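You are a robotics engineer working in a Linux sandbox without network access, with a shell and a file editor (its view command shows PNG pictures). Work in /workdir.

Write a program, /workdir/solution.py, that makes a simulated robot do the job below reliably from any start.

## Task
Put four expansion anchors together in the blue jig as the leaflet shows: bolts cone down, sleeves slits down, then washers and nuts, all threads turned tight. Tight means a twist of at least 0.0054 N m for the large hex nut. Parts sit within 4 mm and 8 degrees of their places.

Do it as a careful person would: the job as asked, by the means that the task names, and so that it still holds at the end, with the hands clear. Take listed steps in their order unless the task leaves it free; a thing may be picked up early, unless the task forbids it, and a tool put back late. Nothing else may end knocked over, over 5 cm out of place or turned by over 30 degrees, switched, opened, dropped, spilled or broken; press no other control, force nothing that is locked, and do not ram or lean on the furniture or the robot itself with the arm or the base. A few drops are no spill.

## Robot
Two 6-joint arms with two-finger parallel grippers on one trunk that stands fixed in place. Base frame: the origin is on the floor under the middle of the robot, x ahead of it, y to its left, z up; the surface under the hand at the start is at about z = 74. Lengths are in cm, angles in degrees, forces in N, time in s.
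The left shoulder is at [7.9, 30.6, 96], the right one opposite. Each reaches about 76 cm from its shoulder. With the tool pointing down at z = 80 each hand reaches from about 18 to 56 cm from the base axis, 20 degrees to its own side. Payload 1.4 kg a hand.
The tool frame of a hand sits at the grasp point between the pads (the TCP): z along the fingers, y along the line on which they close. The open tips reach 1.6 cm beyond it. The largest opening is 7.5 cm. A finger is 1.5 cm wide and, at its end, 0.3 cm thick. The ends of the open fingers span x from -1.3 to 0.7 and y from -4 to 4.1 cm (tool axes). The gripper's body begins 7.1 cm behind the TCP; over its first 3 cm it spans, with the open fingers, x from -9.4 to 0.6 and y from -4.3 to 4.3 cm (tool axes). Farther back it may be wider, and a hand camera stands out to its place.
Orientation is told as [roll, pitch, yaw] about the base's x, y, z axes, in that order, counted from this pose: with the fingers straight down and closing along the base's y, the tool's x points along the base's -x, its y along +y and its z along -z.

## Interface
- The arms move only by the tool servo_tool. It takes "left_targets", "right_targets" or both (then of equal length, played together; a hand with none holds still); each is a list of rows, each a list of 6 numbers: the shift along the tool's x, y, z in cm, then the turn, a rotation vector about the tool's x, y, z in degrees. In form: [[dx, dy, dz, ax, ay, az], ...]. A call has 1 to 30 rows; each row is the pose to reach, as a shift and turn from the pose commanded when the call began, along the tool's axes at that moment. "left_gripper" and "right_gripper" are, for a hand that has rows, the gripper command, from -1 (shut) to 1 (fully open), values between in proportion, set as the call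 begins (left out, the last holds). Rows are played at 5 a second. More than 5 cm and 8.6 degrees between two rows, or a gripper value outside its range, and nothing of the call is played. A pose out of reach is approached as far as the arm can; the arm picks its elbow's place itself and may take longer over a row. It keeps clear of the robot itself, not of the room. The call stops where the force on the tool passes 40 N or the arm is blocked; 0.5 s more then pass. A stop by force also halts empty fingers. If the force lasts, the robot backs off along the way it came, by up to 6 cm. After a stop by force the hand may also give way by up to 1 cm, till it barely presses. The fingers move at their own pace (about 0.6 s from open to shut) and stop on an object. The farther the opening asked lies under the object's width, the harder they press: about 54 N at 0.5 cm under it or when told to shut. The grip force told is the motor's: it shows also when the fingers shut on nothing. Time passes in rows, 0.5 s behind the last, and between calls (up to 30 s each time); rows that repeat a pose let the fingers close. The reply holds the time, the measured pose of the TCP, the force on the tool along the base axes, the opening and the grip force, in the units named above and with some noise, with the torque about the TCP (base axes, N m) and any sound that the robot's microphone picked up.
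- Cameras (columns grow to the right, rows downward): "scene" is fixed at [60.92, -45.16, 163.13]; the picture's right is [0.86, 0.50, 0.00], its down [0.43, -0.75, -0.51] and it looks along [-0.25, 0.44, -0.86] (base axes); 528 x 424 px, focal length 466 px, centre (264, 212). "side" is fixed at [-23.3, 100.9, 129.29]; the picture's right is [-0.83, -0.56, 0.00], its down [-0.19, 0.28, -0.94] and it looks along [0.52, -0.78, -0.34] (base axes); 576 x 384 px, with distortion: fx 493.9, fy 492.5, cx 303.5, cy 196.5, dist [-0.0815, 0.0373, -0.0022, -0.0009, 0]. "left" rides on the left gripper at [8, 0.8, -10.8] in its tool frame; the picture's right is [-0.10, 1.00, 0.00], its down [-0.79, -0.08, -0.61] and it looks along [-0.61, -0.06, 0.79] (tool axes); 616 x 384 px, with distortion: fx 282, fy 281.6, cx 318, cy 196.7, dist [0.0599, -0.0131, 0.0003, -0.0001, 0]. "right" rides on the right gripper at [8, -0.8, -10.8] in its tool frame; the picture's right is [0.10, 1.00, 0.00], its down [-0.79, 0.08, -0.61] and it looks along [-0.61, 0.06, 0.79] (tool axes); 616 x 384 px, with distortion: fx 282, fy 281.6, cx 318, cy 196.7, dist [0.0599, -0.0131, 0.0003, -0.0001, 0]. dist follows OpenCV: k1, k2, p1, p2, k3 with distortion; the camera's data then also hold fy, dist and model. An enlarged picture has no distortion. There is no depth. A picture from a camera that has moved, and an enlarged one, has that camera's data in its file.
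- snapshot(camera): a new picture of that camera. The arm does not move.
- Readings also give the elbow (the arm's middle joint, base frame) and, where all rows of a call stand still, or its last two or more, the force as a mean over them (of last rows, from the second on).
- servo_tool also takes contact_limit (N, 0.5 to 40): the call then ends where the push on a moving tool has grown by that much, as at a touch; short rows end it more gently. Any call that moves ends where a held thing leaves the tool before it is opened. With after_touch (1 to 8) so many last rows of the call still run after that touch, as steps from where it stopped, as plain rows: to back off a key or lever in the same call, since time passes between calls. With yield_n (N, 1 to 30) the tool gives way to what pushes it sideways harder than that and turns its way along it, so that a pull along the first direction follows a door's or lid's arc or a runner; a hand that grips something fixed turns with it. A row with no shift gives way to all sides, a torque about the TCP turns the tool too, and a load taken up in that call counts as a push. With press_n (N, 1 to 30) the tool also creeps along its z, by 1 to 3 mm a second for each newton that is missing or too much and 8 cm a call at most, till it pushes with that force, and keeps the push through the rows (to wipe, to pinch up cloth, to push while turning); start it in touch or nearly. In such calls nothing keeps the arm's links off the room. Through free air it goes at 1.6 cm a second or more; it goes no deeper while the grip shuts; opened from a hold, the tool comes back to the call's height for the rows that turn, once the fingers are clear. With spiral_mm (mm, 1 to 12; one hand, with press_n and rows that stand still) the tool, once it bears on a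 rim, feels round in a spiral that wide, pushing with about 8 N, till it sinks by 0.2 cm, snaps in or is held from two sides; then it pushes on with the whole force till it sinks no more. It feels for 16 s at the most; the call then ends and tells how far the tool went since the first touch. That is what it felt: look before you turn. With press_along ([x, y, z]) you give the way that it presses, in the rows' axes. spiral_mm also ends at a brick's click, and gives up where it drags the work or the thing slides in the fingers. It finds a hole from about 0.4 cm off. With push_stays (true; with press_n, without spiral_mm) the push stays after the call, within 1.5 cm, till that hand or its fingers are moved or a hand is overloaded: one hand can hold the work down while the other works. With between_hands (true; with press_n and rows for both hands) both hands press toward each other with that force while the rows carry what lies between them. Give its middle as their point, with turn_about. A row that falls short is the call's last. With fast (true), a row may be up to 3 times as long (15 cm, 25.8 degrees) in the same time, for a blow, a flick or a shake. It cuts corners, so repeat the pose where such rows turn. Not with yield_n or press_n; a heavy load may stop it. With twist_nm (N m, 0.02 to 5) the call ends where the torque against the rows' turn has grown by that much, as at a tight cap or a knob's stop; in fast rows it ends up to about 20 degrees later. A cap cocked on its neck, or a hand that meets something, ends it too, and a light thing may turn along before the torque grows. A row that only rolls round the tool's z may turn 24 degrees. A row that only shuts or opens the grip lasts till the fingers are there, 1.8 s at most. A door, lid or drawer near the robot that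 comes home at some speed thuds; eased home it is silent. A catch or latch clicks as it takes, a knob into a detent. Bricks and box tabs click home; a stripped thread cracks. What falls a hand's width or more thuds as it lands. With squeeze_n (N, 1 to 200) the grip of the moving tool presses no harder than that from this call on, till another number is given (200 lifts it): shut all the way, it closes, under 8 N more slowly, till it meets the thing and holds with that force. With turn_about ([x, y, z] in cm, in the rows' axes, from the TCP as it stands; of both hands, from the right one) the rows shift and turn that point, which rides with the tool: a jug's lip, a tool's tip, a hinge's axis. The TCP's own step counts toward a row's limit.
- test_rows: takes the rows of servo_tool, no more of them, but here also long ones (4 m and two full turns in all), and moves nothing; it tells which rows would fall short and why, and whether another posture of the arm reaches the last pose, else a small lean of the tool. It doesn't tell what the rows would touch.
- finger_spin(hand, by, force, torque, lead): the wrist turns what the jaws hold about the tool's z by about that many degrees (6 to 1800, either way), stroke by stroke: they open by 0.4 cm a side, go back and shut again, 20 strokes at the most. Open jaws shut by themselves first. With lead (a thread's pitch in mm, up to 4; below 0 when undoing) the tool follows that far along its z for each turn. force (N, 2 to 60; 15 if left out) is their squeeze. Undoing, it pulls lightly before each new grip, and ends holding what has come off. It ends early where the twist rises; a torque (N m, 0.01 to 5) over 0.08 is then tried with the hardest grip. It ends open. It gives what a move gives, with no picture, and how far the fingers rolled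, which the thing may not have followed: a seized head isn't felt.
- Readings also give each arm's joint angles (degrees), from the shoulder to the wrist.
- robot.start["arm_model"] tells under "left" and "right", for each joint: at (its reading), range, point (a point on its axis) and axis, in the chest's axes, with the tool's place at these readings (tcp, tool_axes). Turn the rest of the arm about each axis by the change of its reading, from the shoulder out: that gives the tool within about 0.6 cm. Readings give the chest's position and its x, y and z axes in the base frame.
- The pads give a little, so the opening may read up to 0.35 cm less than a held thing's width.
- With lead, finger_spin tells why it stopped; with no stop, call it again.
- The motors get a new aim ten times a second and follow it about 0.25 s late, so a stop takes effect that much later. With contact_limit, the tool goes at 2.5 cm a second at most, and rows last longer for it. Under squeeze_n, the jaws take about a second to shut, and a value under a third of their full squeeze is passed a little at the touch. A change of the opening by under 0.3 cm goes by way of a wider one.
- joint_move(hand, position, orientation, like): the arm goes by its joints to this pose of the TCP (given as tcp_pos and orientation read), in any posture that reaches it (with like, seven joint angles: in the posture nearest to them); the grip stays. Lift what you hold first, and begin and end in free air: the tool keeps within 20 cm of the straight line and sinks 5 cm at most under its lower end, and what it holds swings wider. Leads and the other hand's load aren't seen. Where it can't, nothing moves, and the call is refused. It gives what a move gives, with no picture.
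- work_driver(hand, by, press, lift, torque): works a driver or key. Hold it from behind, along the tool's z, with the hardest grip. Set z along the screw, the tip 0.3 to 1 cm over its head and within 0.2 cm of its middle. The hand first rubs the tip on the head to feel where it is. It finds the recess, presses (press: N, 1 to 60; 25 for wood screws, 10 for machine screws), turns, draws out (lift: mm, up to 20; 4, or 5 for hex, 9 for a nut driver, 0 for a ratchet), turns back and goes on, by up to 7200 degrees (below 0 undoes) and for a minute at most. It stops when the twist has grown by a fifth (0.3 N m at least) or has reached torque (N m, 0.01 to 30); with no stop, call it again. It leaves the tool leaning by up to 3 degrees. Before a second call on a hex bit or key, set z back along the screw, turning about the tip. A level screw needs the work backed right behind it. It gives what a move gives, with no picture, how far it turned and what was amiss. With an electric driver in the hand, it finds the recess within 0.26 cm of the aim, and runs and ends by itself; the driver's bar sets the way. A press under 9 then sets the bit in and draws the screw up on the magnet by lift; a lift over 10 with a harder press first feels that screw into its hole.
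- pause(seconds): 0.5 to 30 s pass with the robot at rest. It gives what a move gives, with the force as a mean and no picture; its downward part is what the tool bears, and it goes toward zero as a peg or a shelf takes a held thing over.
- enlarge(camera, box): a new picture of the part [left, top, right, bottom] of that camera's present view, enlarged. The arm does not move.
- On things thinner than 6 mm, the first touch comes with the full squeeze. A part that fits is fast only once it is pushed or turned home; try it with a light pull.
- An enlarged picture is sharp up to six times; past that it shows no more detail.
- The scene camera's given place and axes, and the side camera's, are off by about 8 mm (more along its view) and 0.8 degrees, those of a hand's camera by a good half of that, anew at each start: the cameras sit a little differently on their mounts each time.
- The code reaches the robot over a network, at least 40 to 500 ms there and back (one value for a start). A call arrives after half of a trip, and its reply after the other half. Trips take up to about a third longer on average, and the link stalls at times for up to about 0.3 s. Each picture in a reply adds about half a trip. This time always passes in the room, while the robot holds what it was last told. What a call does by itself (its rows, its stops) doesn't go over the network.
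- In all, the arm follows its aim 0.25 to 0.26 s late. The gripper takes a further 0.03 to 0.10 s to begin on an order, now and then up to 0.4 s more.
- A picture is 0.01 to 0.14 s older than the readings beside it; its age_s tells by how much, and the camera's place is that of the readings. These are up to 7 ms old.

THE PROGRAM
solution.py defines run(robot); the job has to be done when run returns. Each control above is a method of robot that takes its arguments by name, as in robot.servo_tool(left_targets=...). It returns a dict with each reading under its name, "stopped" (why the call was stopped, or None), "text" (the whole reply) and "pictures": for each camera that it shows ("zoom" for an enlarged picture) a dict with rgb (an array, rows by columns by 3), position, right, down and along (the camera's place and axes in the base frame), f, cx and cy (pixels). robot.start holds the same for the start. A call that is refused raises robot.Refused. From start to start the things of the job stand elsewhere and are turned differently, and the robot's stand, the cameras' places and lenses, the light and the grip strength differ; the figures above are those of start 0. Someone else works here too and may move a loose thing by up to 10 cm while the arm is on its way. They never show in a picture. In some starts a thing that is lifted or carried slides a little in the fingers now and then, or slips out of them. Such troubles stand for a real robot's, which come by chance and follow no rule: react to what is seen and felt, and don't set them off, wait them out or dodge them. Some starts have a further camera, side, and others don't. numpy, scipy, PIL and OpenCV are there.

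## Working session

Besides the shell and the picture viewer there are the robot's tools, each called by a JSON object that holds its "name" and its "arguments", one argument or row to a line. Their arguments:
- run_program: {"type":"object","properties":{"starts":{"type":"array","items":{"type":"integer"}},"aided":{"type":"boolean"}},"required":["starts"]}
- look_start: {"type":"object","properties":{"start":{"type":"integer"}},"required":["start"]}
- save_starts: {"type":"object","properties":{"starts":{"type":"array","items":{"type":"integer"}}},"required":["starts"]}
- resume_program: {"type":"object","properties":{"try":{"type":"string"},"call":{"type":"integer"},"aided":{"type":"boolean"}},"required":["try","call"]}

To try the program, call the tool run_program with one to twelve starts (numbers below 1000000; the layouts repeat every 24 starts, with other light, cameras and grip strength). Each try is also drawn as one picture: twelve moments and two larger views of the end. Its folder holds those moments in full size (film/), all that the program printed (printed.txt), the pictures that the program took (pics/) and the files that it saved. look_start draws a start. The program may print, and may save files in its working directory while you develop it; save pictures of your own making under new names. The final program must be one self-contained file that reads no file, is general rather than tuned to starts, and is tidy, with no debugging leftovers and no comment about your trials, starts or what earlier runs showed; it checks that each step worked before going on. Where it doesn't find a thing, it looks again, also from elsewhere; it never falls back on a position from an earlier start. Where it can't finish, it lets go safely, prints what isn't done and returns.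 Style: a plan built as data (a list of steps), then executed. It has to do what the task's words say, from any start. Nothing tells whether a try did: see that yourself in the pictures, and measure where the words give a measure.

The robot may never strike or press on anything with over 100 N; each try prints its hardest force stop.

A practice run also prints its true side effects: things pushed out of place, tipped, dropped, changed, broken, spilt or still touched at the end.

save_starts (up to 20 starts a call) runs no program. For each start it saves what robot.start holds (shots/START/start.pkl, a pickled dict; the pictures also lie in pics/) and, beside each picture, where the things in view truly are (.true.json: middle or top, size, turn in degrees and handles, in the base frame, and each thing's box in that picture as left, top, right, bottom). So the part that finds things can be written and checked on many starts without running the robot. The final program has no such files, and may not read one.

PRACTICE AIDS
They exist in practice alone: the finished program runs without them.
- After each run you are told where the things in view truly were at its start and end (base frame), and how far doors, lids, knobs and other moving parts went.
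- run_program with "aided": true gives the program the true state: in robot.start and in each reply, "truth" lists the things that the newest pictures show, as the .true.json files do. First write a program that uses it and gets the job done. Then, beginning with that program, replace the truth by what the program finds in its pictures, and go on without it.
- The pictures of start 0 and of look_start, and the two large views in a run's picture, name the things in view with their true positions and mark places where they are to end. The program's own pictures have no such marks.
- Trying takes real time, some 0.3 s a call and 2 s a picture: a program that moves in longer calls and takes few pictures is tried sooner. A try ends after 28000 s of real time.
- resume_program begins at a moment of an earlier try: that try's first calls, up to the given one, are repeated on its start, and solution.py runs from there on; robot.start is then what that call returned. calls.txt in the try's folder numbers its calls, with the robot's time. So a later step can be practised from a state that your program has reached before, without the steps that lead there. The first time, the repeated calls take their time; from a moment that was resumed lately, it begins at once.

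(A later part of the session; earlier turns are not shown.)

```bash
cd /workdir && cat dev/src/e_*.py dev/src/g_*.py
```

```text
# ------------------------------------------------------------------- finding

def doubt(T, about, turns, shifts):
    """The doubt in a pose for a Fit, from turns about a point and from shifts, in the room's axes."""
    R, lever = T[:3, :3].T, T[:3, 3] - about
    return np.array([np.r_[R @ turn, R @ np.cross(np.radians(turn), lever)] for turn in turns]
                    + [np.r_[0, 0, 0, R @ shift] for shift in shifts]).T


def camera_doubt(view, T, turn, shift):
    """The doubt in the camera's pose, as a doubt in the pose T of a thing that it sees."""
    return doubt(T, view.eye, turn * np.eye(3), shift * np.eye(3))


def dark_holes(view):
    """Pixels of dark round spots in the jig's deep blue."""
    red, green, blue = np.moveaxis(view.image, -1, 0)
    body = (blue > 1.35 * red) & (blue > 1.2 * green) & (blue > 25)
    around = cv2.morphologyEx(blue, cv2.MORPH_CLOSE, np.ones((35, 35), np.uint8))
    labels, _ = ndi.label((blue < 0.55 * around) & (view.hidden == 0))
    spots = []
    for index, box in enumerate(ndi.find_objects(labels), 1):
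        box = tuple(slice(max(s.start - 7, 0), s.stop + 7) for s in box)
        spot = labels[box] == index
        if not 20 < spot.sum() < 1200:
            continue
        rim = ndi.binary_dilation(spot, iterations=6) & ~ndi.binary_dilation(spot, iterations=2)
        if body[box][rim].mean() > 0.8:
            row, column = ndi.center_of_mass(spot)
            spots.append((column + box[1].start, row + box[0].start))
    return np.array(spots).reshape(-1, 2)


def spot_jig(view):
    """The empty jig, from a row of four holes anywhere in the picture, or None."""
    pixels = dark_holes(view)
    spots = view.on_level(pixels, JIG_TOP - 0.15)
    best = None
    for i, j in itertools.combinations(range(len(spots)), 2):
        if not 16.5 < norm(spots[j] - spots[i]) < 23.5:
            continue
        thirds = [spots[i] + (spots[j] - spots[i]) * k / 3 for k in (1, 2)]
        inner = [int(np.argmin(np.linalg.norm(spots - p, axis=1))) for p in thirds]
        if max(norm(spots[k] - p) for k, p in zip(inner, thirds)) > 1.0:
            continue
        guess = frame(rot(Z * bearing(spots[j] - spots[i])), (spots[i] + spots[j]) / 2 + 0.15 * Z)
        root = np.hstack([camera_doubt(view, guess, 3.0, 0.6), np.diag([0, 0, 9, 3, 3, 0])[:, 2:5]])
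        holes, seen = [(x, 0, -0.15) for x in HOLES], pixels[[i, *inner, j]]
        w = least_squares(lambda w: np.r_[w, 2 * (view.project(apply(guess @ nudge(root @ w), holes))
                                                  - seen).ravel()], np.zeros(9)).x
        fit = Fit(view, jig_shape(), guess @ nudge(root @ w), [3, 2, 2, 0.5, 0.5, 0.5])
        if fit.score > 0.55 and (best is None or fit.score > best.score):
            best = fit
    return best

def refit(view, shape, T, reach, turn, slack):
    """Finds a level thing again within `reach` cm and `turn` degrees of T.

    `slack` is the doubt in the camera's turn and shift.
    """
    yaws = np.linspace(-turn, turn, 2 * math.ceil(turn / 3) + 1)
    start = search(view, shape, [T @ frame(rot(Z * yaw)) for yaw in yaws], max(0.12, reach / 16),
                   reach * X, reach * Y)[1]
    root = np.hstack([camera_doubt(view, start, *slack), np.diag([0, 0, 2, 0.5, 0.5, 0])[:, 2:5]])
    return Fit(view, shape, start, root, (7, 5, 4, 3, 2, 2) if reach > 2 else (4, 3, 2, 2))


def table_cells(step):
    xs, ys = np.meshgrid(np.arange(8, 84, step), np.arange(-56, 80, step), indexing="ij")
    return np.stack([xs, ys, np.full(xs.shape, TABLE + 0.3)], -1)


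def steepness(view, cells):
    """How squarely a picture looks down on each cell; zero where it does not show it."""
    local = apply(inv(view.pose), cells)
    return view.shows(view.project(cells)) * (local[..., 2] > 5) * (view.eye[2] - TABLE) ** 2 / (local ** 2).sum(-1)


def table_tint(views):
    """The tint of the bare table in these pictures."""
    cells = table_cells(1.0)
    tints = np.vstack([view.sample(view.project(cells), view.tint())[steepness(view, cells) > 0.4]
                       for view in views])
    return np.median(tints[tints[:, 0] < np.percentile(tints[:, 0], 10) + 0.25], 0)


class TableMap:
    """The table from above: for each cell, how surely it is bare, blue or white."""

    STEP = 0.5

    def __init__(self, views):
        self.cells, wood = table_cells(self.STEP), table_tint(views)
        votes, weights = 0, 0
        for view in views:
            pixels, weight = view.project(self.cells), steepness(view, self.cells)
            blue, green = np.moveaxis(view.sample(pixels, view.tint()) - wood, -1, 0)
            bright = view.sample(pixels).min(-1) > 80
            votes = votes + weight * np.array([(abs(blue) < 0.22) & (abs(green) < 0.1), blue > 0.85,
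                                               (blue > 0.22) & (blue < 0.8) & bright])
            weights = weights + weight
        self.seen = weights > 0.1
        self.bare, self.blue, self.white = (votes / (weights + 0.01)).astype(np.float32)

    def best(self, patches, allowed, turn):
        """The level pose at which some patches, each (map, x0, x1, y0, y1), cover their maps best."""
        xs, ys = np.meshgrid(*[np.arange(-50, 51) * self.STEP] * 2, indexing="ij")
        found = []
        for yaw in np.arange(-turn, turn + 0.1, 2.0):
            x, y, _ = np.moveaxis(np.dstack([xs, ys, xs * 0]) @ rot(Z * yaw), -1, 0)
            score = 0
            for values, x0, x1, y0, y1 in patches:
                kernel = ((x > x0) & (x < x1) & (y > y0) & (y < y1)).astype(np.float32)
                score = score + cv2.filter2D(values, -1, kernel / kernel.sum(), borderType=cv2.BORDER_CONSTANT)
            score = score * allowed / len(patches)
            at = np.unravel_index(score.argmax(), score.shape)
            found.append((score[at], *self.cells[at][:2], yaw))
        score, x, y, yaw = max(found)
        return flat(x, y, yaw) if score > 0.55 else None

    def tray(self, name, allowed):
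        a, b = TRAY_HALF[name]
        inside = [(self.blue, x, x + a, y, y + b) for x in (-a, 0) for y in (-b, 0)]
        around = [(self.bare, -a - 2, -a, -b, b), (self.bare, a, a + 2, -b, b),
                  (self.bare, -a, a, -b - 2, -b), (self.bare, -a, a, b, b + 2)]
        return self.best(inside + around, allowed, 30)

    def leaflet(self):
        """The middle of the leaflet's front foot."""
        half = LEAFLET_HALF
        patches = [(self.white, 0, 2, -half, 0), (self.white, 0, 2, 0, half), (self.white, 0, 8, -half, half),
                   (self.bare, -2, 0, -half, half)]
        return self.best(patches, self.cells[..., 0] > 30, 20)

    def front(self):
        """The x of the table's near edge."""
        return self.cells[np.argmax((self.bare > 0.5).sum(1) * self.STEP > 15), 0, 0]


def scan(view, wood, shape, poses, count):
    """Places in a wide picture where a metal part may lie in one of the poses, the likeliest first."""
    blue = view.tint()[..., 0] - wood[0]
    bright = view.image.mean(-1) > 0.6 * cv2.blur(view.image.mean(-1), (31, 31))
    metal = ((blue > 0.2) & (blue < 0.9) & bright & (view.hidden == 0)).astype(np.uint8)
    metal = cv2.GaussianBlur(cv2.morphologyEx(metal, cv2.MORPH_OPEN, np.ones((2, 2))).astype(np.float32), (0, 0), 2.5)
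    maps = view.edge_maps(1.3) * np.clip(0.2 + 3 * metal, 0, 1) + 0.15 * metal
    maps[:, view.hidden > 0] = 0.05
    cells = table_cells(0.25)
    usable = (steepness(view, cells) > 0.3) & (view.sample(view.project(cells), cv2.dilate(metal, np.ones((9, 9)))) > 0.1)
    scores, cells = np.zeros((len(poses), *usable.shape)), cells * [1, 1, 0]
    for i, j in itertools.product(*(range(0, size, 32) for size in usable.shape)):
        tile = np.s_[i:i + 32, j:j + 32]
        places = cells[tile][usable[tile]]
        for score, T in zip(scores, poses if len(places) else []):
            score[tile][usable[tile]] = match(view, maps, shape, shifted(T, places[0]), places - places[0])
    best, found = scores.max(0), []
    while len(found) < count and best.max() > 0.13:
        i, j = np.unravel_index(best.argmax(), best.shape)
        found.append((best[i, j], shifted(poses[scores[:, i, j].argmax()], cells[i, j])))
        best[np.linalg.norm(cells - cells[i, j], axis=-1) < 2.2] = 0
    return found


def slits_at_origin(view, T):
    """Whether a sleeve's slits, which show as thin dark lines, are at the end taken as its origin."""
    eye = apply(inv(T), view.eye)
    around = np.array([level(bearing(eye) + angle) for angle in np.arange(-62, 63, 2)]) * KINDS["sleeve"].radius
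    marks = []
    for heights in (np.linspace(0.3, 2.1, 19), np.linspace(4.5, 6.3, 19)):
        strip = view.sample(view.project(apply(T, around + heights[:, None, None] * Z))).mean((0, 2))
        marks.append(np.log(strip + 5))
    lines = [(ndi.grey_closing(a - b, 11) - (a - b)).max() for a, b in (marks, marks[::-1])]
    return lines[0] > lines[1]


def tip_depth(view, nut):
    """How far the bolt's end lies under the top of the nut, from its rim in the nut's bore."""
    maps, depths = view.edge_maps(1.5), np.arange(-0.3, 0.9, 0.02)
    T = shifted(nut, Z * NUT_HEIGHT)
    scores = match(view, maps, lambda eye: ring(0.45, 0, 40), T, -depths[:, None] * Z)
    return float(depths[scores.argmax()])


# ------------------------------------------------------------------ planning

PAD = np.array([(0.48, 0, -6.0), (0.48, 0, TIP), (-0.75, 0, TIP), (-7.1, 0, -6.0)])
FIRST_TURN = 120                # degrees by which the thread is started


def viewpoint(at, heading, lean, distance):
    """The tool pose from which a place shows in the free part of the hand's picture."""
    R = attitude(heading, lean)
    return frame(R, at - R @ (distance * rot(-Y * 22) @ Z + (8, 0, -10.7)))


@functools.lru_cache(None)
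def pad_point(lean, under):
    """The middle of a leaning pad at a height over its lowest corner, in tool axes."""
    R = attitude(0, lean)
    corners = PAD @ R.T
    low = corners[:, 2].argmin()
    height = corners[low, 2] + under
    middle = np.mean([np.interp(height, edge[:, 2], edge[:, 0]) for edge in (corners[low::-1], corners[low:])])
    return R.T @ (middle, 0, height)


def grasp_choices(part, floor):
    """How a part may be taken. Each choice comes with its cost: headings, leans, rolls about the
    heading, then holds (the height on the part's axis, and how far the tips go under it)."""
    if part.lying:
        along = {"bolt": 4.8, "sleeve": 4.6}.get(part.kind, KINDS[part.kind].length / 2)
        clear = apply(part.pose, Z * along)[2] - floor
        down = bearing(-part.pose[:3, 2])
        return ({down: 0, down + 180: 0.5}, {40: 0, 30: 0.3, 50: 0.3, 15: 0.8},
                {0: 0, 12: 0.3, -12: 0.3, 24: 0.8, -24: 0.8},
                {(along, round(min(1.15, clear - 0.15), 1)): 0, (along, round(min(0.7, clear - 0.35), 1)): 0.4})
    if part.kind == "nut":
        return ({yaw_of(part.pose) + NUT_HOLD + 60 * k + off: abs(off) / 25 for k in range(6) for off in (-16, 0, 16)},
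                {0: 0, 10: 0.1, 20: 0.3, 32: 0.6, 45: 1.0, -12: 0.4}, {0: 0},
                {(0.65, 0.45): 0, (0.8, 0.35): 0.5, (0.9, 0.2): 1.6})
    headings = {heading: 0 for heading in range(0, 360, 15)}
    if part.kind == "washer":
        hold = (0.12, 0.45) if part.place[2] - floor > 0.5 else (0.2, 0.2)
        return headings, {0: 0, 12: 0.1, 24: 0.3, 36: 0.6, 48: 1.0}, {0: 0}, {hold: 0}
    return (headings, {20: 0, 10: 0.2, 30: 0.2, 0: 0.5, 42: 0.6}, {0: 0},
            {(KINDS[part.kind].length - 1.0, 1.0): 0})


@dataclass
class Grasp:
    cost: float
    arm: Arm
    pose: np.ndarray
    gap: float
    clear: float        # from this far above it, the fingers are over the part


def grasps(bench, arms, part):
    """The grasps of a part that the arms can make, the best first."""
    kind = KINDS[part.kind]
    headings, leans, rolls, holds = grasp_choices(part, bench.floor(part.middle))
    blocks = bench.blocks(but=part)
    blocks = blocks[beside(part.middle, blocks) < 24]
    variants = sorted((cost + 1.5 * abs(offset) + 0.3 * (spare < 1), hold, offset, kind.width + spare)
                      for hold, cost in holds.items() for offset in (0, 0.25, -0.25, 0.45, -0.45)
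                      for spare in (1.6, 0.8))
    found = []
    for heading, lean, roll in itertools.product(headings, leans, rolls):
        R = rot(level(heading) * roll) @ attitude(heading, lean)

        def pose(hold, offset):
            return frame(R, apply(part.pose, Z * hold[0]) + offset * level(heading) - R @ pad_point(lean, hold[1]))

        T = pose(*variants[0][1:3])
        clear = part.hull[:, 2].max() - apply(T, PAD)[:, 2].min()
        eases = {arm: arm.ease(shifted(T, Z * (clear + 4))) for arm in arms}
        eases = {arm: min(ease, arm.ease(T)) for arm, ease in eases.items() if ease > 0}
        best = (np.inf,)
        for cost, hold, offset, gap in variants if eases else []:
            if cost < best[0]:
                T = pose(hold, offset)
                space = min(room(T, hand_balls(width), blocks) for width in (gap, kind.width))
                best = min(best, (cost + 5 * max(0.0, 0.4 - space) + 15 * max(0.0, 0.1 - space), hold, offset, gap))
        for arm, ease in eases.items():
            T = pose(*best[1:3])
            cost = (best[0] + headings[heading] + leans[lean] + rolls[roll] + 0.06 * max(0, 14 - ease)
                    + 0.7 * sum(apart(other, T)[1] < 15 for other in part.tried)
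                    + 0.3 * (apart(arm.tool, T)[1] > 8) + 0.002 * abs(wrap(heading - bearing(part.middle - arm.base))))
            if ease > 0 and best[0] < 9:
                found.append(Grasp(cost, arm, T, best[3], clear))
    return sorted(found, key=lambda grasp: grasp.cost)


def mouth_height(kind):
    """The height over the jig at which a part first meets what it goes into or onto."""
    return 0.0 if kind == "bolt" else BOLT_TIP


def placing(bench, arm, kind, held, hole):
    """The best tool pose that stands a held part at the mouth of its place, or None.

    From there the hand must be able to take it down to its seat and to give a nut its first turn.
    """
    blocks, balls = bench.blocks(but=hole), hand_balls(KINDS[kind].width + 1.6)
    mouth, poses, scores = bench.hole(hole, mouth_height(kind)), [], []
    for yaw in range(0, 360, 15):
        T = flat(*mouth[:2], yaw, mouth[2]) @ inv(held)
        deep = shifted(T, Z * (KINDS[kind].seat - mouth_height(kind)))
        space = room(deep, balls, blocks)
        ease = min(arm.ease(deep), arm.ease(shifted(T, Z * KINDS[kind].hover))) if space > 0.3 else -90
        poses.append(T)
        scores.append(min(ease, 30) + 4 * min(space, 2.5) if ease > 1 else -90)
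    scores = np.min([np.roll(scores, k) for k in range(FIRST_TURN // 15 + 1 if kind == "nut" else 1)], 0)
    return poses[scores.argmax()] if scores.max() > 0 else None


def jig_routes(bench, arm, goals):
    """Ways to slide the jig to one of some goals, the best first, each with the parts in its way.

    A goal is a cost, x, y and the turn from where the jig stands; a way is rows of x, y and yaw.
    """
    start = np.array([*bench.jig.place[:2], yaw_of(bench.jig.pose)])
    areas = [(tray.pose, 0, *TRAY_HALF[tray.kind]) for tray in bench.trays] + [(bench.leaflet, 9, 9, LEAFLET_HALF)]
    blocks = np.array([block(T, x, 0, a, b, 1) for T, x, a, b in areas])
    corners = np.vstack([apply(T, box_corners(a, b, 0, 0)[::2] + x * X) for T, x, a, b in areas])
    parts = [part for part in bench.loose if not bench.tray_at(part.middle)]
    spots = np.vstack([corners] + [part.middle for part in parts])
    sizes = np.array([KINDS[part.kind].length / 2 * part.lying + KINDS[part.kind].radius for part in parts])
    rim = [(x, y) for x in np.linspace(-1, 1, 3) * JIG_LENGTH / 2 for y in (-JIG_WIDTH / 2, JIG_WIDTH / 2)]

    def spaces(states):
        """The room between the jig and the fixed things, and between it and each loose part."""
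        rows = states.reshape(-1, 3)
        c, s = np.cos(np.radians(rows[:, 2])), np.sin(np.radians(rows[:, 2]))
        points = np.array([(rows[:, 0] + x * c - y * s, rows[:, 1] + x * s + y * c) for x, y in rim]).transpose(2, 0, 1)
        near = beside(spots, np.c_[rows[:, :2], c, s, np.tile((JIG_LENGTH / 2, JIG_WIDTH / 2), (len(rows), 1))]).T
        fixed = np.min([beside(points, blocks).min((1, 2)), near[:, :len(corners)].min(1),
                        points[..., 0].min(1) - max(bench.front - 5, 12), rows[:, 0] - bench.front - 4], 0)
        return fixed.reshape(states.shape[:-1]), (near[:, len(corners):] - sizes).reshape(*states.shape[:-1], -1)

    def costs(ways):
        fixed, loose = spaces(ways)
        hit = loose.min(1) < np.minimum(1.3, loose_now - 0.2)
        roll = ways[..., 2] - np.degrees(np.arctan2(ways[..., 1] - arm.base[1], ways[..., 0] - arm.base[0]))
        roll = np.minimum(*(abs(wrap(roll + heading)).max(1) for heading in (0, 180)))
        return (20 * np.maximum(min(1.2, fixed_now) - fixed.min(1), 0) + 0.5 * (np.maximum(3 - fixed, 0) ** 2).mean(1)
                + np.where(hit, 1.2, 0.5 * np.maximum(np.minimum(2.5, loose_now) - loose.min(1), 0)).sum(1)
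                + np.maximum(roll - 106, 0)), hit

    fixed_now, loose_now = spaces(start)
    ends = np.array([(x, y, start[2] + turn) for _, x, y, turn in goals])
    prices = np.array([goal[0] for goal in goals])
    order = np.argsort(prices + costs(ends[:, None])[0])
    bends = np.array(list(itertools.product((0.3, 0.7), range(-12, 13, 3), range(-12, 13, 3), np.linspace(0, 1, 5))))
    found, shares = [], np.linspace(0, 1, 15)[:, None]
    for side in (-1, 1):
        for k in [k for k in order if side * goals[k][3] >= 0][:4]:
            vias = start + np.c_[bends[:, :1] * (ends[k] - start)[:2] + bends[:, 1:3], bends[:, 3] * goals[k][3]]
            ways = np.concatenate([start + (vias[:, None] - start) * shares,
                                   vias[:, None] + (ends[k] - vias[:, None]) * shares[1:]], 1)
            cost, hit = costs(ways)
            cost += prices[k] + 0.03 * np.linalg.norm(np.diff(ways, axis=1) * (1, 1, 0.3), axis=2).sum(1)
            found += [(cost[i], ways[i], list(itertools.compress(parts, hit[i]))) for i in np.argsort(cost)[:60:6]]
    return [(way, parts) for cost, way, parts in sorted(found, key=lambda route: route[0]) if cost < 30]


def jig_grip(bench, arm, way):
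    """A hold on the jig, in its own axes, with which the arm can follow a way; or None."""
    blocks, anchors, balls = bench.blocks(but=bench.jig), bench.anchor_blocks(), hand_balls(FULL_GAP)
    ends = [flat(*way[k], JIG_TOP) for k in (0, -1)]
    for along, lean in sorted(itertools.product((0, 3, -3, 6, -6), (0, 10, 22)), key=lambda c: abs(c[0]) + c[1] / 4):
        for heading, depth in itertools.product((0, 180), (2.2, 1.7, 1.3)):
            R = attitude(heading, lean)
            grip = frame(R, (along, 0, -0.4 * depth) - R @ pad_point(lean, 0.6 * depth))
            if (min(room(T @ grip, balls, blocks) for T in ends) > 0.2
                    and (not anchors or room(ends[0] @ grip, balls, np.array(anchors)) > 0.6)
                    and all(arm.ease(shifted(T @ grip, Z * 8)) > 0 for T in ends)
                    and all(arm.ease(flat(*state, JIG_TOP) @ grip) > 4 for state in way[::4])):
                return grip
    return None
```

```bash
cd /workdir && cat dev/src/h_*.py dev/src/j_*.py dev/src/x_*.py
```

```text
# -------------------------------------------------------- moving and looking

# First views of the table, each as the place looked at, the heading and the lean.
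OVERVIEW = [((40, 22), 0, 0), ((42, 46), 0, 10), ((51, 22), 0, 22), ((48, -6), -50, 28), ((32, 6), -90, 5)]
SECOND_VIEWS = [((36, 8), -40, 0), ((34, 34), 40, 0), ((46, 10), -20, 15), ((44, 32), -70, 0), ((32, 20), -110, 0),
                ((34, -6), -70, 22)]
# Ways to look at one thing, each as the turn from facing it and the lean.
AROUND = [(0, 0), (60, 0), (-60, 0), (0, 30), (95, 10), (-95, 10), (45, 30), (-45, 30), (25, 45), (-25, 15),
          (25, 15), (-25, 45)]
TILES = list(itertools.product((29, 45, 60), (-24, 1, 26, 51)))
GOOD = 0.6          # the least score of a fit that is believed


def rest_poses(kind):
    """The ways in which a part may rest on the table, each with its middle over the origin."""
    if kind == "nut":
        return [flat(0, 0, 0), flat(0, 0, 30)]
    if kind == "washer":
        return [flat(0, 0)]
    return [rolled_pose(kind, (0, 0), yaw) for yaw in range(0, 180, 10)] + [flat(0, 0)] * (kind == "sleeve")


class Scout:
    """Moves the hands about the bench and finds the things on it."""

    def __init__(self, robot):
        self.robot = robot
        self.left, self.right = self.arms = [Arm(robot, side) for side in ("left", "right")]
        self.bench = Bench()
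        self.lost = None            # the kind of a part that has gone missing, and where

    # -- moving

    def fly(self, arm, goal, gap=None):
        """Goes to a pose, rising over whatever is on the way."""
        blocks, balls = self.bench.blocks(), hand_balls(round(max(arm.gap, gap or 0), 1))
        if arm.load:
            balls = np.vstack([balls, np.pad(arm.load.hull, ((0, 0), (0, 1)))])
        for _ in range(2):
            ways, lifts = [], []
            for T in arm.sweep(goal):
                inward = unit((arm.base - T[:3, 3]) * (1, 1, 0))
                for pull in (0, 2, -2, 4, 6, -4, 8, 11, 14, 0):
                    way = shifted(T, inward * pull)
                    lift = rise(way, balls, blocks, 2.0)
                    if lift < 17 and arm.ease(shifted(way, Z * lift)) > -5:
                        break
                ways.append(way)
                lifts.append(lift)
            ways = [shifted(way, Z * lift) for way, lift in zip(ways, ndi.maximum_filter1d(lifts, 3))]
            arm.lag = np.zeros(3)
            arm.play(ways[:1] + ways + ways[-1:] + [goal, goal], gap)
            self.check_load(arm)
            far, turn = apart(arm.tool, goal)
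            if far < 1.5 and turn < 2.5:
                return
            arm.resume()
        raise Trouble(f"the {arm.side} hand was stopped on its way")

    def rest(self, arm):
        if not arm.resting:
            self.fly(arm, frame(attitude(20 * arm.sign), (28, 39 * arm.sign, 98)))
            arm.resting = True

    def travel(self, arm, goal, gap=None):
        self.rest(self.right if arm is self.left else self.left)
        self.fly(arm, goal, gap)

    def check_load(self, arm):
        if arm.load and arm.gap < KINDS[arm.load.kind].width - 0.55:
            kind, arm.load = arm.load.kind, None
            self.lose(kind, arm.place, "slipped out of the fingers")

    def lose(self, kind, place, how):
        self.lost = kind, place
        raise Trouble(f"the {kind} {how}")

    def vantages(self, arm, at, ways, distances):
        """Poses from which an arm can look at a place, one at most for each way of looking."""
        blocks, facing = self.bench.blocks(), bearing(at - arm.base)
        for turn, lean in ways:
            for distance in distances:
                T = viewpoint(at, facing + turn, lean, distance)
                if room(T, hand_balls(3.0), blocks) > 2.5 and arm.ease(T) > 4:
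                    yield T
                    break

    def face(self, arm, at, distance, turn=0):
        """Takes a picture of a place, as squarely from above as the arm can; None if it is too far."""
        ways = sorted(itertools.product((0, 25, -25, 55, -55), range(0, 50, 8)), key=lambda w: abs(w[0]) / 3 + w[1])
        for T in self.vantages(arm, at, [(turn + more, lean) for more, lean in ways], (distance, distance + 5)):
            self.travel(arm, T, None if arm.load else 0.4)
            return arm.look()
        return None

    # -- the jig and the trays

    def see(self, arm, view, thing, reach=1.2, turn=3, slack=(1.0, 0.3), least=45):
        """The fit of the jig or a tray in a picture, or None."""
        hulls = self.bench.anchor_hulls() + ([apply(view.tool, arm.load.hull)] if arm.load else [])
        if thing is not self.bench.jig:
            view, hulls = view.blueness(), hulls + [self.bench.jig_hull()]
        view = view.without(hulls, 0.2)
        fit = refit(view, self.bench.shape(thing), thing.pose, reach, turn, slack)
        return fit if fit.score > GOOD and fit.count > least else None

    def circle(self, arm, thing, count, rough):
        """Sights a thing from several sides, for the calibration. Returns the pictures."""
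        views, found = [], 0
        for T in self.vantages(arm, thing.place, AROUND, (30, 37, 45)):
            self.travel(arm, T, 0.4)
            views.append(arm.look())
            fit = self.see(arm, views[-1], thing, *((7, 9, (3.5, 0.7)) if rough else (2.5, 6, (2.0, 0.5))))
            if fit:
                arm.note(views[-1], thing, fit)
                found += 1
                if found == count:
                    break
        return views

    def calibrate(self, arm, fixed=None):
        """Corrects an arm and the places of the things it has sighted, but for the `fixed` one."""
        if len(arm.sightings) < 2:
            raise Trouble(f"the {arm.side} camera has seen too little to calibrate its arm")
        for _ in range(2):
            poses, misses = arm.calibrate(fixed)
            arm.sightings = list(itertools.compress(arm.sightings, misses < 8))
            if misses.max() < 8 or not arm.sightings:
                break
        if np.median(misses) > 4:
            raise Trouble(f"the sightings of the {arm.side} camera do not agree")
        for thing, T in poses.items():
            self.bench.move(thing, T)

    def displace(self, thing, T):
        """Notes that the jig or a tray has been moved. Its old sightings stay with its old place."""
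        before = copy.copy(thing)
        for arm in self.arms:
            arm.sightings = [(*s[:2], before, *s[3:]) if s[2] is thing else s for s in arm.sightings]
        self.bench.move(thing, T)

    def find_again(self, arm, thing):
        """Looks about for the jig or a tray that is not where it was."""
        for turn in (0, 60, -60):
            view = self.face(arm, thing.place, 38, turn)
            fit = view and self.see(arm, view, thing, 13, 45)
            if fit:
                return self.displace(thing, fit.pose)
        raise Trouble(f"the {thing.kind} was not found again")

    def see_jig(self, arm):
        """The jig's pose as the hand's camera shows it from where it is."""
        fit = self.see(arm, arm.look(), self.bench.jig, least=25)
        if not fit:
            self.find_again(arm, self.bench.jig)
            raise Trouble("the jig was not seen where it had been")
        self.bench.move(self.bench.jig, fit.pose)
        return fit.pose

    def survey(self):
        """Calibrates both arms and finds everything on the table."""
        left, right = self.arms
        bench = self.bench = Bench()
        for arm in self.arms:
            arm.sightings = []
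            if arm.gap < FULL_GAP - 0.2:
                arm.grip(FULL_GAP)
            if arm.find_fingers() < 0.75:
                self.rest(arm)
                arm.find_fingers()
        views, fit = [], None
        for at, heading, lean in OVERVIEW + SECOND_VIEWS:
            if fit and len(views) >= len(OVERVIEW):
                break
            self.travel(left, viewpoint(np.r_[at, TABLE], heading, lean, 34), 0.4)
            views.append(left.look())
            fit = spot_jig(views[-1]) or fit
        if not fit:
            raise Trouble("the jig was not found")
        bench.jig = Thing("jig", flat(*fit.place[:2], yaw_of(fit.pose), JIG_TOP))
        views += self.circle(left, bench.jig, 5, rough=True)
        self.calibrate(left)
        for view in views:
            left.locate(view)

        table, left.wood = TableMap(views), table_tint(views)
        sides = {"bolt tray": table.cells[..., 1] > 18, "sleeve tray": table.cells[..., 1] < 18}
        trays, leaflet = [Thing(name, table.tray(name, side)) for name, side in sides.items()], table.leaflet()
        if leaflet is None or any(tray.pose is None for tray in trays):
            raise Trouble("the trays and the leaflet were not all found")
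        bench.trays, bench.leaflet, bench.front = trays, leaflet, table.front()
        bench.loose = [part for tray in trays for part in tray_load(tray)]
        for view, tray in itertools.product(views[:len(OVERVIEW)], trays):
            fit = self.see(left, view, tray, 2.5, 6, (2.0, 0.5))
            if fit and fit.count > 110:
                left.note(view, tray, fit)
        self.circle(left, trays[0], 3, rough=False)
        self.calibrate(left)

        views = self.circle(right, trays[1], 5, rough=True)
        self.calibrate(right, trays[1])
        self.circle(right, bench.jig, 2, rough=True)
        self.calibrate(right, bench.jig)
        right.wood = table_tint(views)
        self.hunt("nut", (42, -3))

    # -- the parts

    def examine(self, arm, part, reach, turn):
        """Looks closely for a part within `reach` cm and `turn` degrees of its pose, and corrects that."""
        kind, middle = KINDS[part.kind], part.middle
        view = arm.look(part.hull, reach + 0.3)
        step = 3 if part.lying else 6
        yaws = list(range(-turn, turn + 1, step)) if part.lying or part.kind == "nut" else [0]
        starts = []
        for flip in (0, 180) if part.lying and part.kind == "bolt" else (0,):
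            poses = [turned(part.pose, middle, Z * (yaw + flip)) for yaw in yaws]
            starts.append(search(view, kind.shape, poses, max(0.06, reach / 20), reach * X, reach * Y)[1])
        tilt, reaches = (1.5, (9, 7, 5, 4, 3, 2, 2)) if part.lying else (0.5, (5, 4, 3, 2, 2))
        fit = max((Fit(view, kind.shape, T, doubt(T, apply(T, Z * kind.length / 2), (tilt * X, tilt * Y, 5 * Z),
                                                  (0.4 * X, 0.4 * Y, 0.15 * Z)), reaches) for T in starts),
                  key=lambda fit: fit.score)
        if fit.score < GOOD or fit.count < 25:
            return False
        part.pose = fit.pose if part.lying else flat(*fit.place[:2], yaw_of(fit.pose), fit.place[2])
        if part.lying and part.kind == "sleeve" and not slits_at_origin(view, part.pose):
            part.pose = turned(part.pose, part.middle, Z * 180)
        return True

    def missing(self, kind):
        """How many parts of a kind are neither fitted, nor held, nor known to lie somewhere."""
        return (sum(kind not in parts for parts in self.bench.fitted) - len(self.bench.parts(kind))
                - sum(arm.load.kind == kind for arm in self.arms if arm.load))

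    def spot(self, arm, view, kind):
        """Adds the parts of a kind that a wide picture, just taken, shows and that are not yet known."""
        bench = self.bench
        known = bench.anchor_hulls() + [bench.jig_hull(), bench.leaflet_hull()] + [part.hull for part in bench.loose]
        parts = [Part(kind, T) for _, T in scan(view.without(known, 0.35), arm.wood, KINDS[kind].shape,
                                                rest_poses(kind), 3)]
        stowed = [part for tray in bench.trays for part in tray_load(tray) if part.kind == kind]
        for part in parts:
            part.pose = shifted(part.pose, Z * (bench.floor(part.middle) - TABLE))
            near = [other for other in stowed if norm((other.middle - part.middle)[:2]) < 2.0]
            for choice in near + [part]:
                if (self.missing(kind) and self.examine(arm, choice, 1.0, 9 if choice.lying else 30)
                        and all(norm(choice.middle - other.middle) > 1.2 for other in bench.loose)):
                    bench.loose.append(choice)
                    break

    def hunt(self, kind, start, turn=0):
        """Looks over the table, tile by tile from a place, until no part of a kind is missing."""
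        tiles = [np.r_[tile, TABLE] for tile in [start[:2]] + TILES]
        tiles = tiles[:1] + [tile for tile in tiles if norm(tile - tiles[0]) > 6]
        start, arm = tiles[0], None
        while tiles and self.missing(kind):
            owners = [self.left if tile[1] > 12 else self.right for tile in tiles]
            k = np.argmin([norm(tile - start) + 22 * (owner is not arm) for tile, owner in zip(tiles, owners)])
            arm = owners[k]
            view = self.face(arm, tiles.pop(k), 27, turn)
            if view:
                self.spot(arm, view, kind)

# ------------------------------------------------------------------ the plan

PLAN = ([("survey",), ("fetch_jig",)]
        + [("fit", kind, hole) for kind in ("bolt", "sleeve", "washer") for hole in range(len(HOLES))]
        + [step for hole in range(len(HOLES)) for step in (("fit", "nut", hole), ("tighten", hole))]
        + [("return_jig",), ("inspect",)])
ATTEMPTS = 8


def describe(step):
    return " ".join(str(word).replace("_", " ") for word in step)


def attempt(job, step):
    """Does one step, trying again after trouble. Tells whether it is done."""
    for job.failures in range(ATTEMPTS):
        try:
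            if job.failures:
                job.recover()
            getattr(job, step[0])(*step[1:])
            return True
        except (Trouble, job.robot.Refused) as trouble:
            print(f"{describe(step)}: {trouble}")
    return False


def run(robot):
    job = Fitter(robot)
    undone = list(itertools.dropwhile(functools.partial(attempt, job), PLAN))
    attempt(job, ("withdraw",))
    print("Not done: " + ", ".join(map(describe, undone)) if undone else "All four anchors are together and tight.")

import pickle, time, sys, os
np.set_printoptions(suppress=True,precision=2,linewidth=170)
class _D: log=None; n=0; k=0; t=0; t0=time.time(); depth=0; rb=None; pics=True
def log(*a):
    if _D.log: print(f'{_D.n:4d} {_D.t:5.0f}s',' '*_D.depth+' '.join(str(x) for x in a).replace('\n',' '),file=_D.log,flush=True)
def say(*a): print(*a); log(*a)
class Logged:
    def __init__(s,robot,n=0):
        s.r=robot; s.start=robot.start; s.Refused=robot.Refused; _D.n=n; _D.rb=s; _D.log=open('log.txt','w'); os.makedirs('fits',exist_ok=True); s.truth=None
    def __getattr__(s,name):
        def call(**kw):
            try: r=getattr(s.r,name)(**kw)
            except s.Refused as e: log('REFUSED',name,e); raise
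            _D.n+=1; _D.t=r.get('time',_D.t); s.last=r; s.truth=r.get('truth',s.truth)
            extra=[l for l in r['text'].split('\n') if not l.startswith(('left_','right_','time','chest')) and 'joints allow' not in l and 'stops so far' not in l and l.strip()]
            if name not in('snapshot','enlarge') and (r.get('stopped') or extra): log(f'[{name}]',r.get('stopped') or '',' '.join(extra)[:400])
            return r
        return call
def _caller(k=2):
    f=sys._getframe(k); names=[]
    while f and len(names)<2:
        if not f.f_code.co_name.startswith(('<','_')): names.append(f.f_code.co_name)
        f=f.f_back
    return '<'.join(names)
_fit=Fit.__init__; _search=search
def _fitlog(self,views,shape,*a,**k):
    _fit(self,views,shape,*a,**k)
    if not _D.log: return
    v=views[-1] if isinstance(views,list) else views; _D.k+=1; who=_caller(); u=unnudge(self.pose)
    log(f'fit#{_D.k} {who} {self.score:.2f} n{self.count} at',u[3:],f'yaw {yaw_of(self.pose):.0f} tilt {math.degrees(math.acos(min(1,self.pose[2,2]))):.1f}',f's{getattr(_D,"s",0):.2f}')
    im=v.rgb.copy(); im[v.hidden>0]=im[v.hidden>0]*.75+np.array([0,40,0])
    for p in outline(v,shape,self.pose)[1]: cv2.circle(im,tuple(np.round(p).astype(int).tolist()),1,(255,0,0),-1)
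    cv2.putText(im,f'#{_D.k} {who} {self.score:.2f}',(3,14),0,.5,(255,255,0),1,cv2.LINE_AA)
    cv2.imwrite(f'fits/{_D.k:04d}.jpg',im[...,::-1],[cv2.IMWRITE_JPEG_QUALITY,85])
Fit.__init__=_fitlog
def search(*a):
    r=_search(*a); _D.s=r[0]
    if _caller().startswith('start_thread'): log('search',round(r[0],2),r[1][:3,3])
    return r
def _brief(x):
    if isinstance(x,Arm): return x.side
    if isinstance(x,Thing): return f'{x.kind}@{x.middle if isinstance(x,Part) else x.place}'
    if isinstance(x,Grasp): return f'grasp({x.arm.side} {_brief(x.pose)} gap {x.gap:.1f} cost {x.cost:.1f})'
    if isinstance(x,np.ndarray) and x.shape==(4,4): return f'{x[:3,3]}h{bearing(-x[:3,0]):.0f}l{math.degrees(math.asin(np.clip(-x[2,0],-1,1))):.0f}'
    if isinstance(x,(tuple,list)): return '('+', '.join(_brief(y) for y in x[:4])+')'
    if isinstance(x,(View,Fit)) or callable(x): return type(x).__name__
    if isinstance(x,dict): return '('+', '.join(_brief(y) for y in x.values())+')'
    if isinstance(x,float): return f'{x:.2f}'
    return str(x)
def _trace(owner,name,result=False,quiet=False):
    f=getattr(owner,name) if owner else globals()[name]
    def _g(*a,**k):
        if not quiet: log(name,*[_brief(x) for x in a[1:]]); _D.depth+=1
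        try: r=f(*a,**k)
        finally: _D.depth-=not quiet
        if result: log(name,'->',_brief(r))
        return r
    if owner: setattr(owner,name,_g)
    else: globals()[name]=_g
for _n in'fly circle find_again hunt pick put set_down tighten slide release'.split(): _trace(Fitter,_n)
for _n in'choose aim lower slide_on start_thread seated'.split(): _trace(Fitter,_n,True,True)
_trace(Arm,'calibrate',True,True); _trace(None,'tip_depth',True,True); _trace(None,'slits_at_origin',True,True)
_settle=Arm.settle
def _settlelog(s,T,point=(0,0,TIP),**k):
    n=_D.n; _settle(s,T,point,**k); log(f'. settle x{_D.n-n} off',apply(s.tool,point)-apply(T,point),'lag',s.lag)
Arm.settle=_settlelog
_grip=Arm.grip; _scan=scan; _feel=Fitter.feel
def _griplog(s,gap,**k): _grip(s,gap,**k); log(f'grip {gap:.1f} -> {s.gap:.2f} at',s.place,'lag',s.lag)
Arm.grip=_griplog
_play=Arm.play
def _playlog(s,poses,gap=None,**k):
    r=_play(s,poses,gap,**k)
    if not _caller().startswith(('fly','settle')) or not r: log(f'. {_caller()} {len(poses)} to',poses[-1][:3,3],'off',s.place-poses[-1][:3,3],f'{apart(s.tool,poses[-1])[1]:.1f}deg F',np.array(_D.rb.last[s.side+'_ft_force']),f'g{s.gap:.2f}','' if r else 'STOPPED')
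    return r
Arm.play=_playlog
def scan(*a):
    r=_scan(*a); log('scan',*[f'{s:.2f}{T[:2,3]}' for s,T in r]); return r
def _feellog(s,arm,view):
    b=arm.load.pose; _feel(s,arm,view); d=arm.load.pose; log('felt shift',d[:3,3]-b[:3,3],'turn',unrot(d[:3,:3]@b[:3,:3].T))
Fitter.feel=_feellog
def _pack(x,memo):
    if isinstance(x,(Arm,Thing,Bench,Fitter)):
        if id(x) not in memo:
            memo[id(x)]=d={'__c':type(x).__name__}; d.update({k:_pack(v,memo) for k,v in x.__dict__.items() if k!='robot'})
        return memo[id(x)]
    if isinstance(x,(list,tuple)): return type(x)(_pack(y,memo) for y in x)
    return x
def _unpack(x,memo,robot):
    if isinstance(x,dict) and '__c' in x:
        if id(x) not in memo:
            c=globals()[x['__c']]; memo[id(x)]=o=c.__new__(c); o.__dict__.update({k:_unpack(v,memo,robot) for k,v in x.items() if k!='__c'})
            if isinstance(o,(Arm,Fitter)): o.robot=robot
        return memo[id(x)]
    if isinstance(x,(list,tuple)): return type(x)(_unpack(y,memo,robot) for y in x)
    return x
_attempt=attempt; _run=run; _print=print
def attempt(job,step):
    k=PLAN.index(step) if step in PLAN else 99
    pickle.dump((_D.n,_pack(job,{})),open(f'ck{k:02d}.pkl','wb')); log(f'===== step {k}',step,f'real {time.time()-_D.t0:.0f} cpu {time.process_time():.0f}')
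    return _attempt(job,step)
def print(*a,**k):
    _print(*a,**k)
    if not k: log('PRINT',*a)
def revive(robot,run,k):
    import glob
    n,d=pickle.load(open(glob.glob(f'/workdir/runs/{run}/ck{k:02d}.pkl')[0],'rb')); robot=Logged(robot,n) if robot else None
    job=_unpack(d,{},robot)
    if robot:
        for a in job.arms: a.take(robot.start)
    return job
def steps(job,a,b):
    for step in PLAN[a:b]:
        if not attempt(job,step): break
    pickle.dump((_D.n,_pack(job,{})),open(f'ck{b:02d}.pkl','wb')); print(f'calls {_D.n} sim {_D.t:.0f} real {time.time()-_D.t0:.0f} cpu {time.process_time():.0f}')
def run(robot):
    _run(Logged(robot)); print(f'calls {_D.n} sim {_D.t:.0f} real {time.time()-_D.t0:.0f} cpu {time.process_time():.0f}')
```

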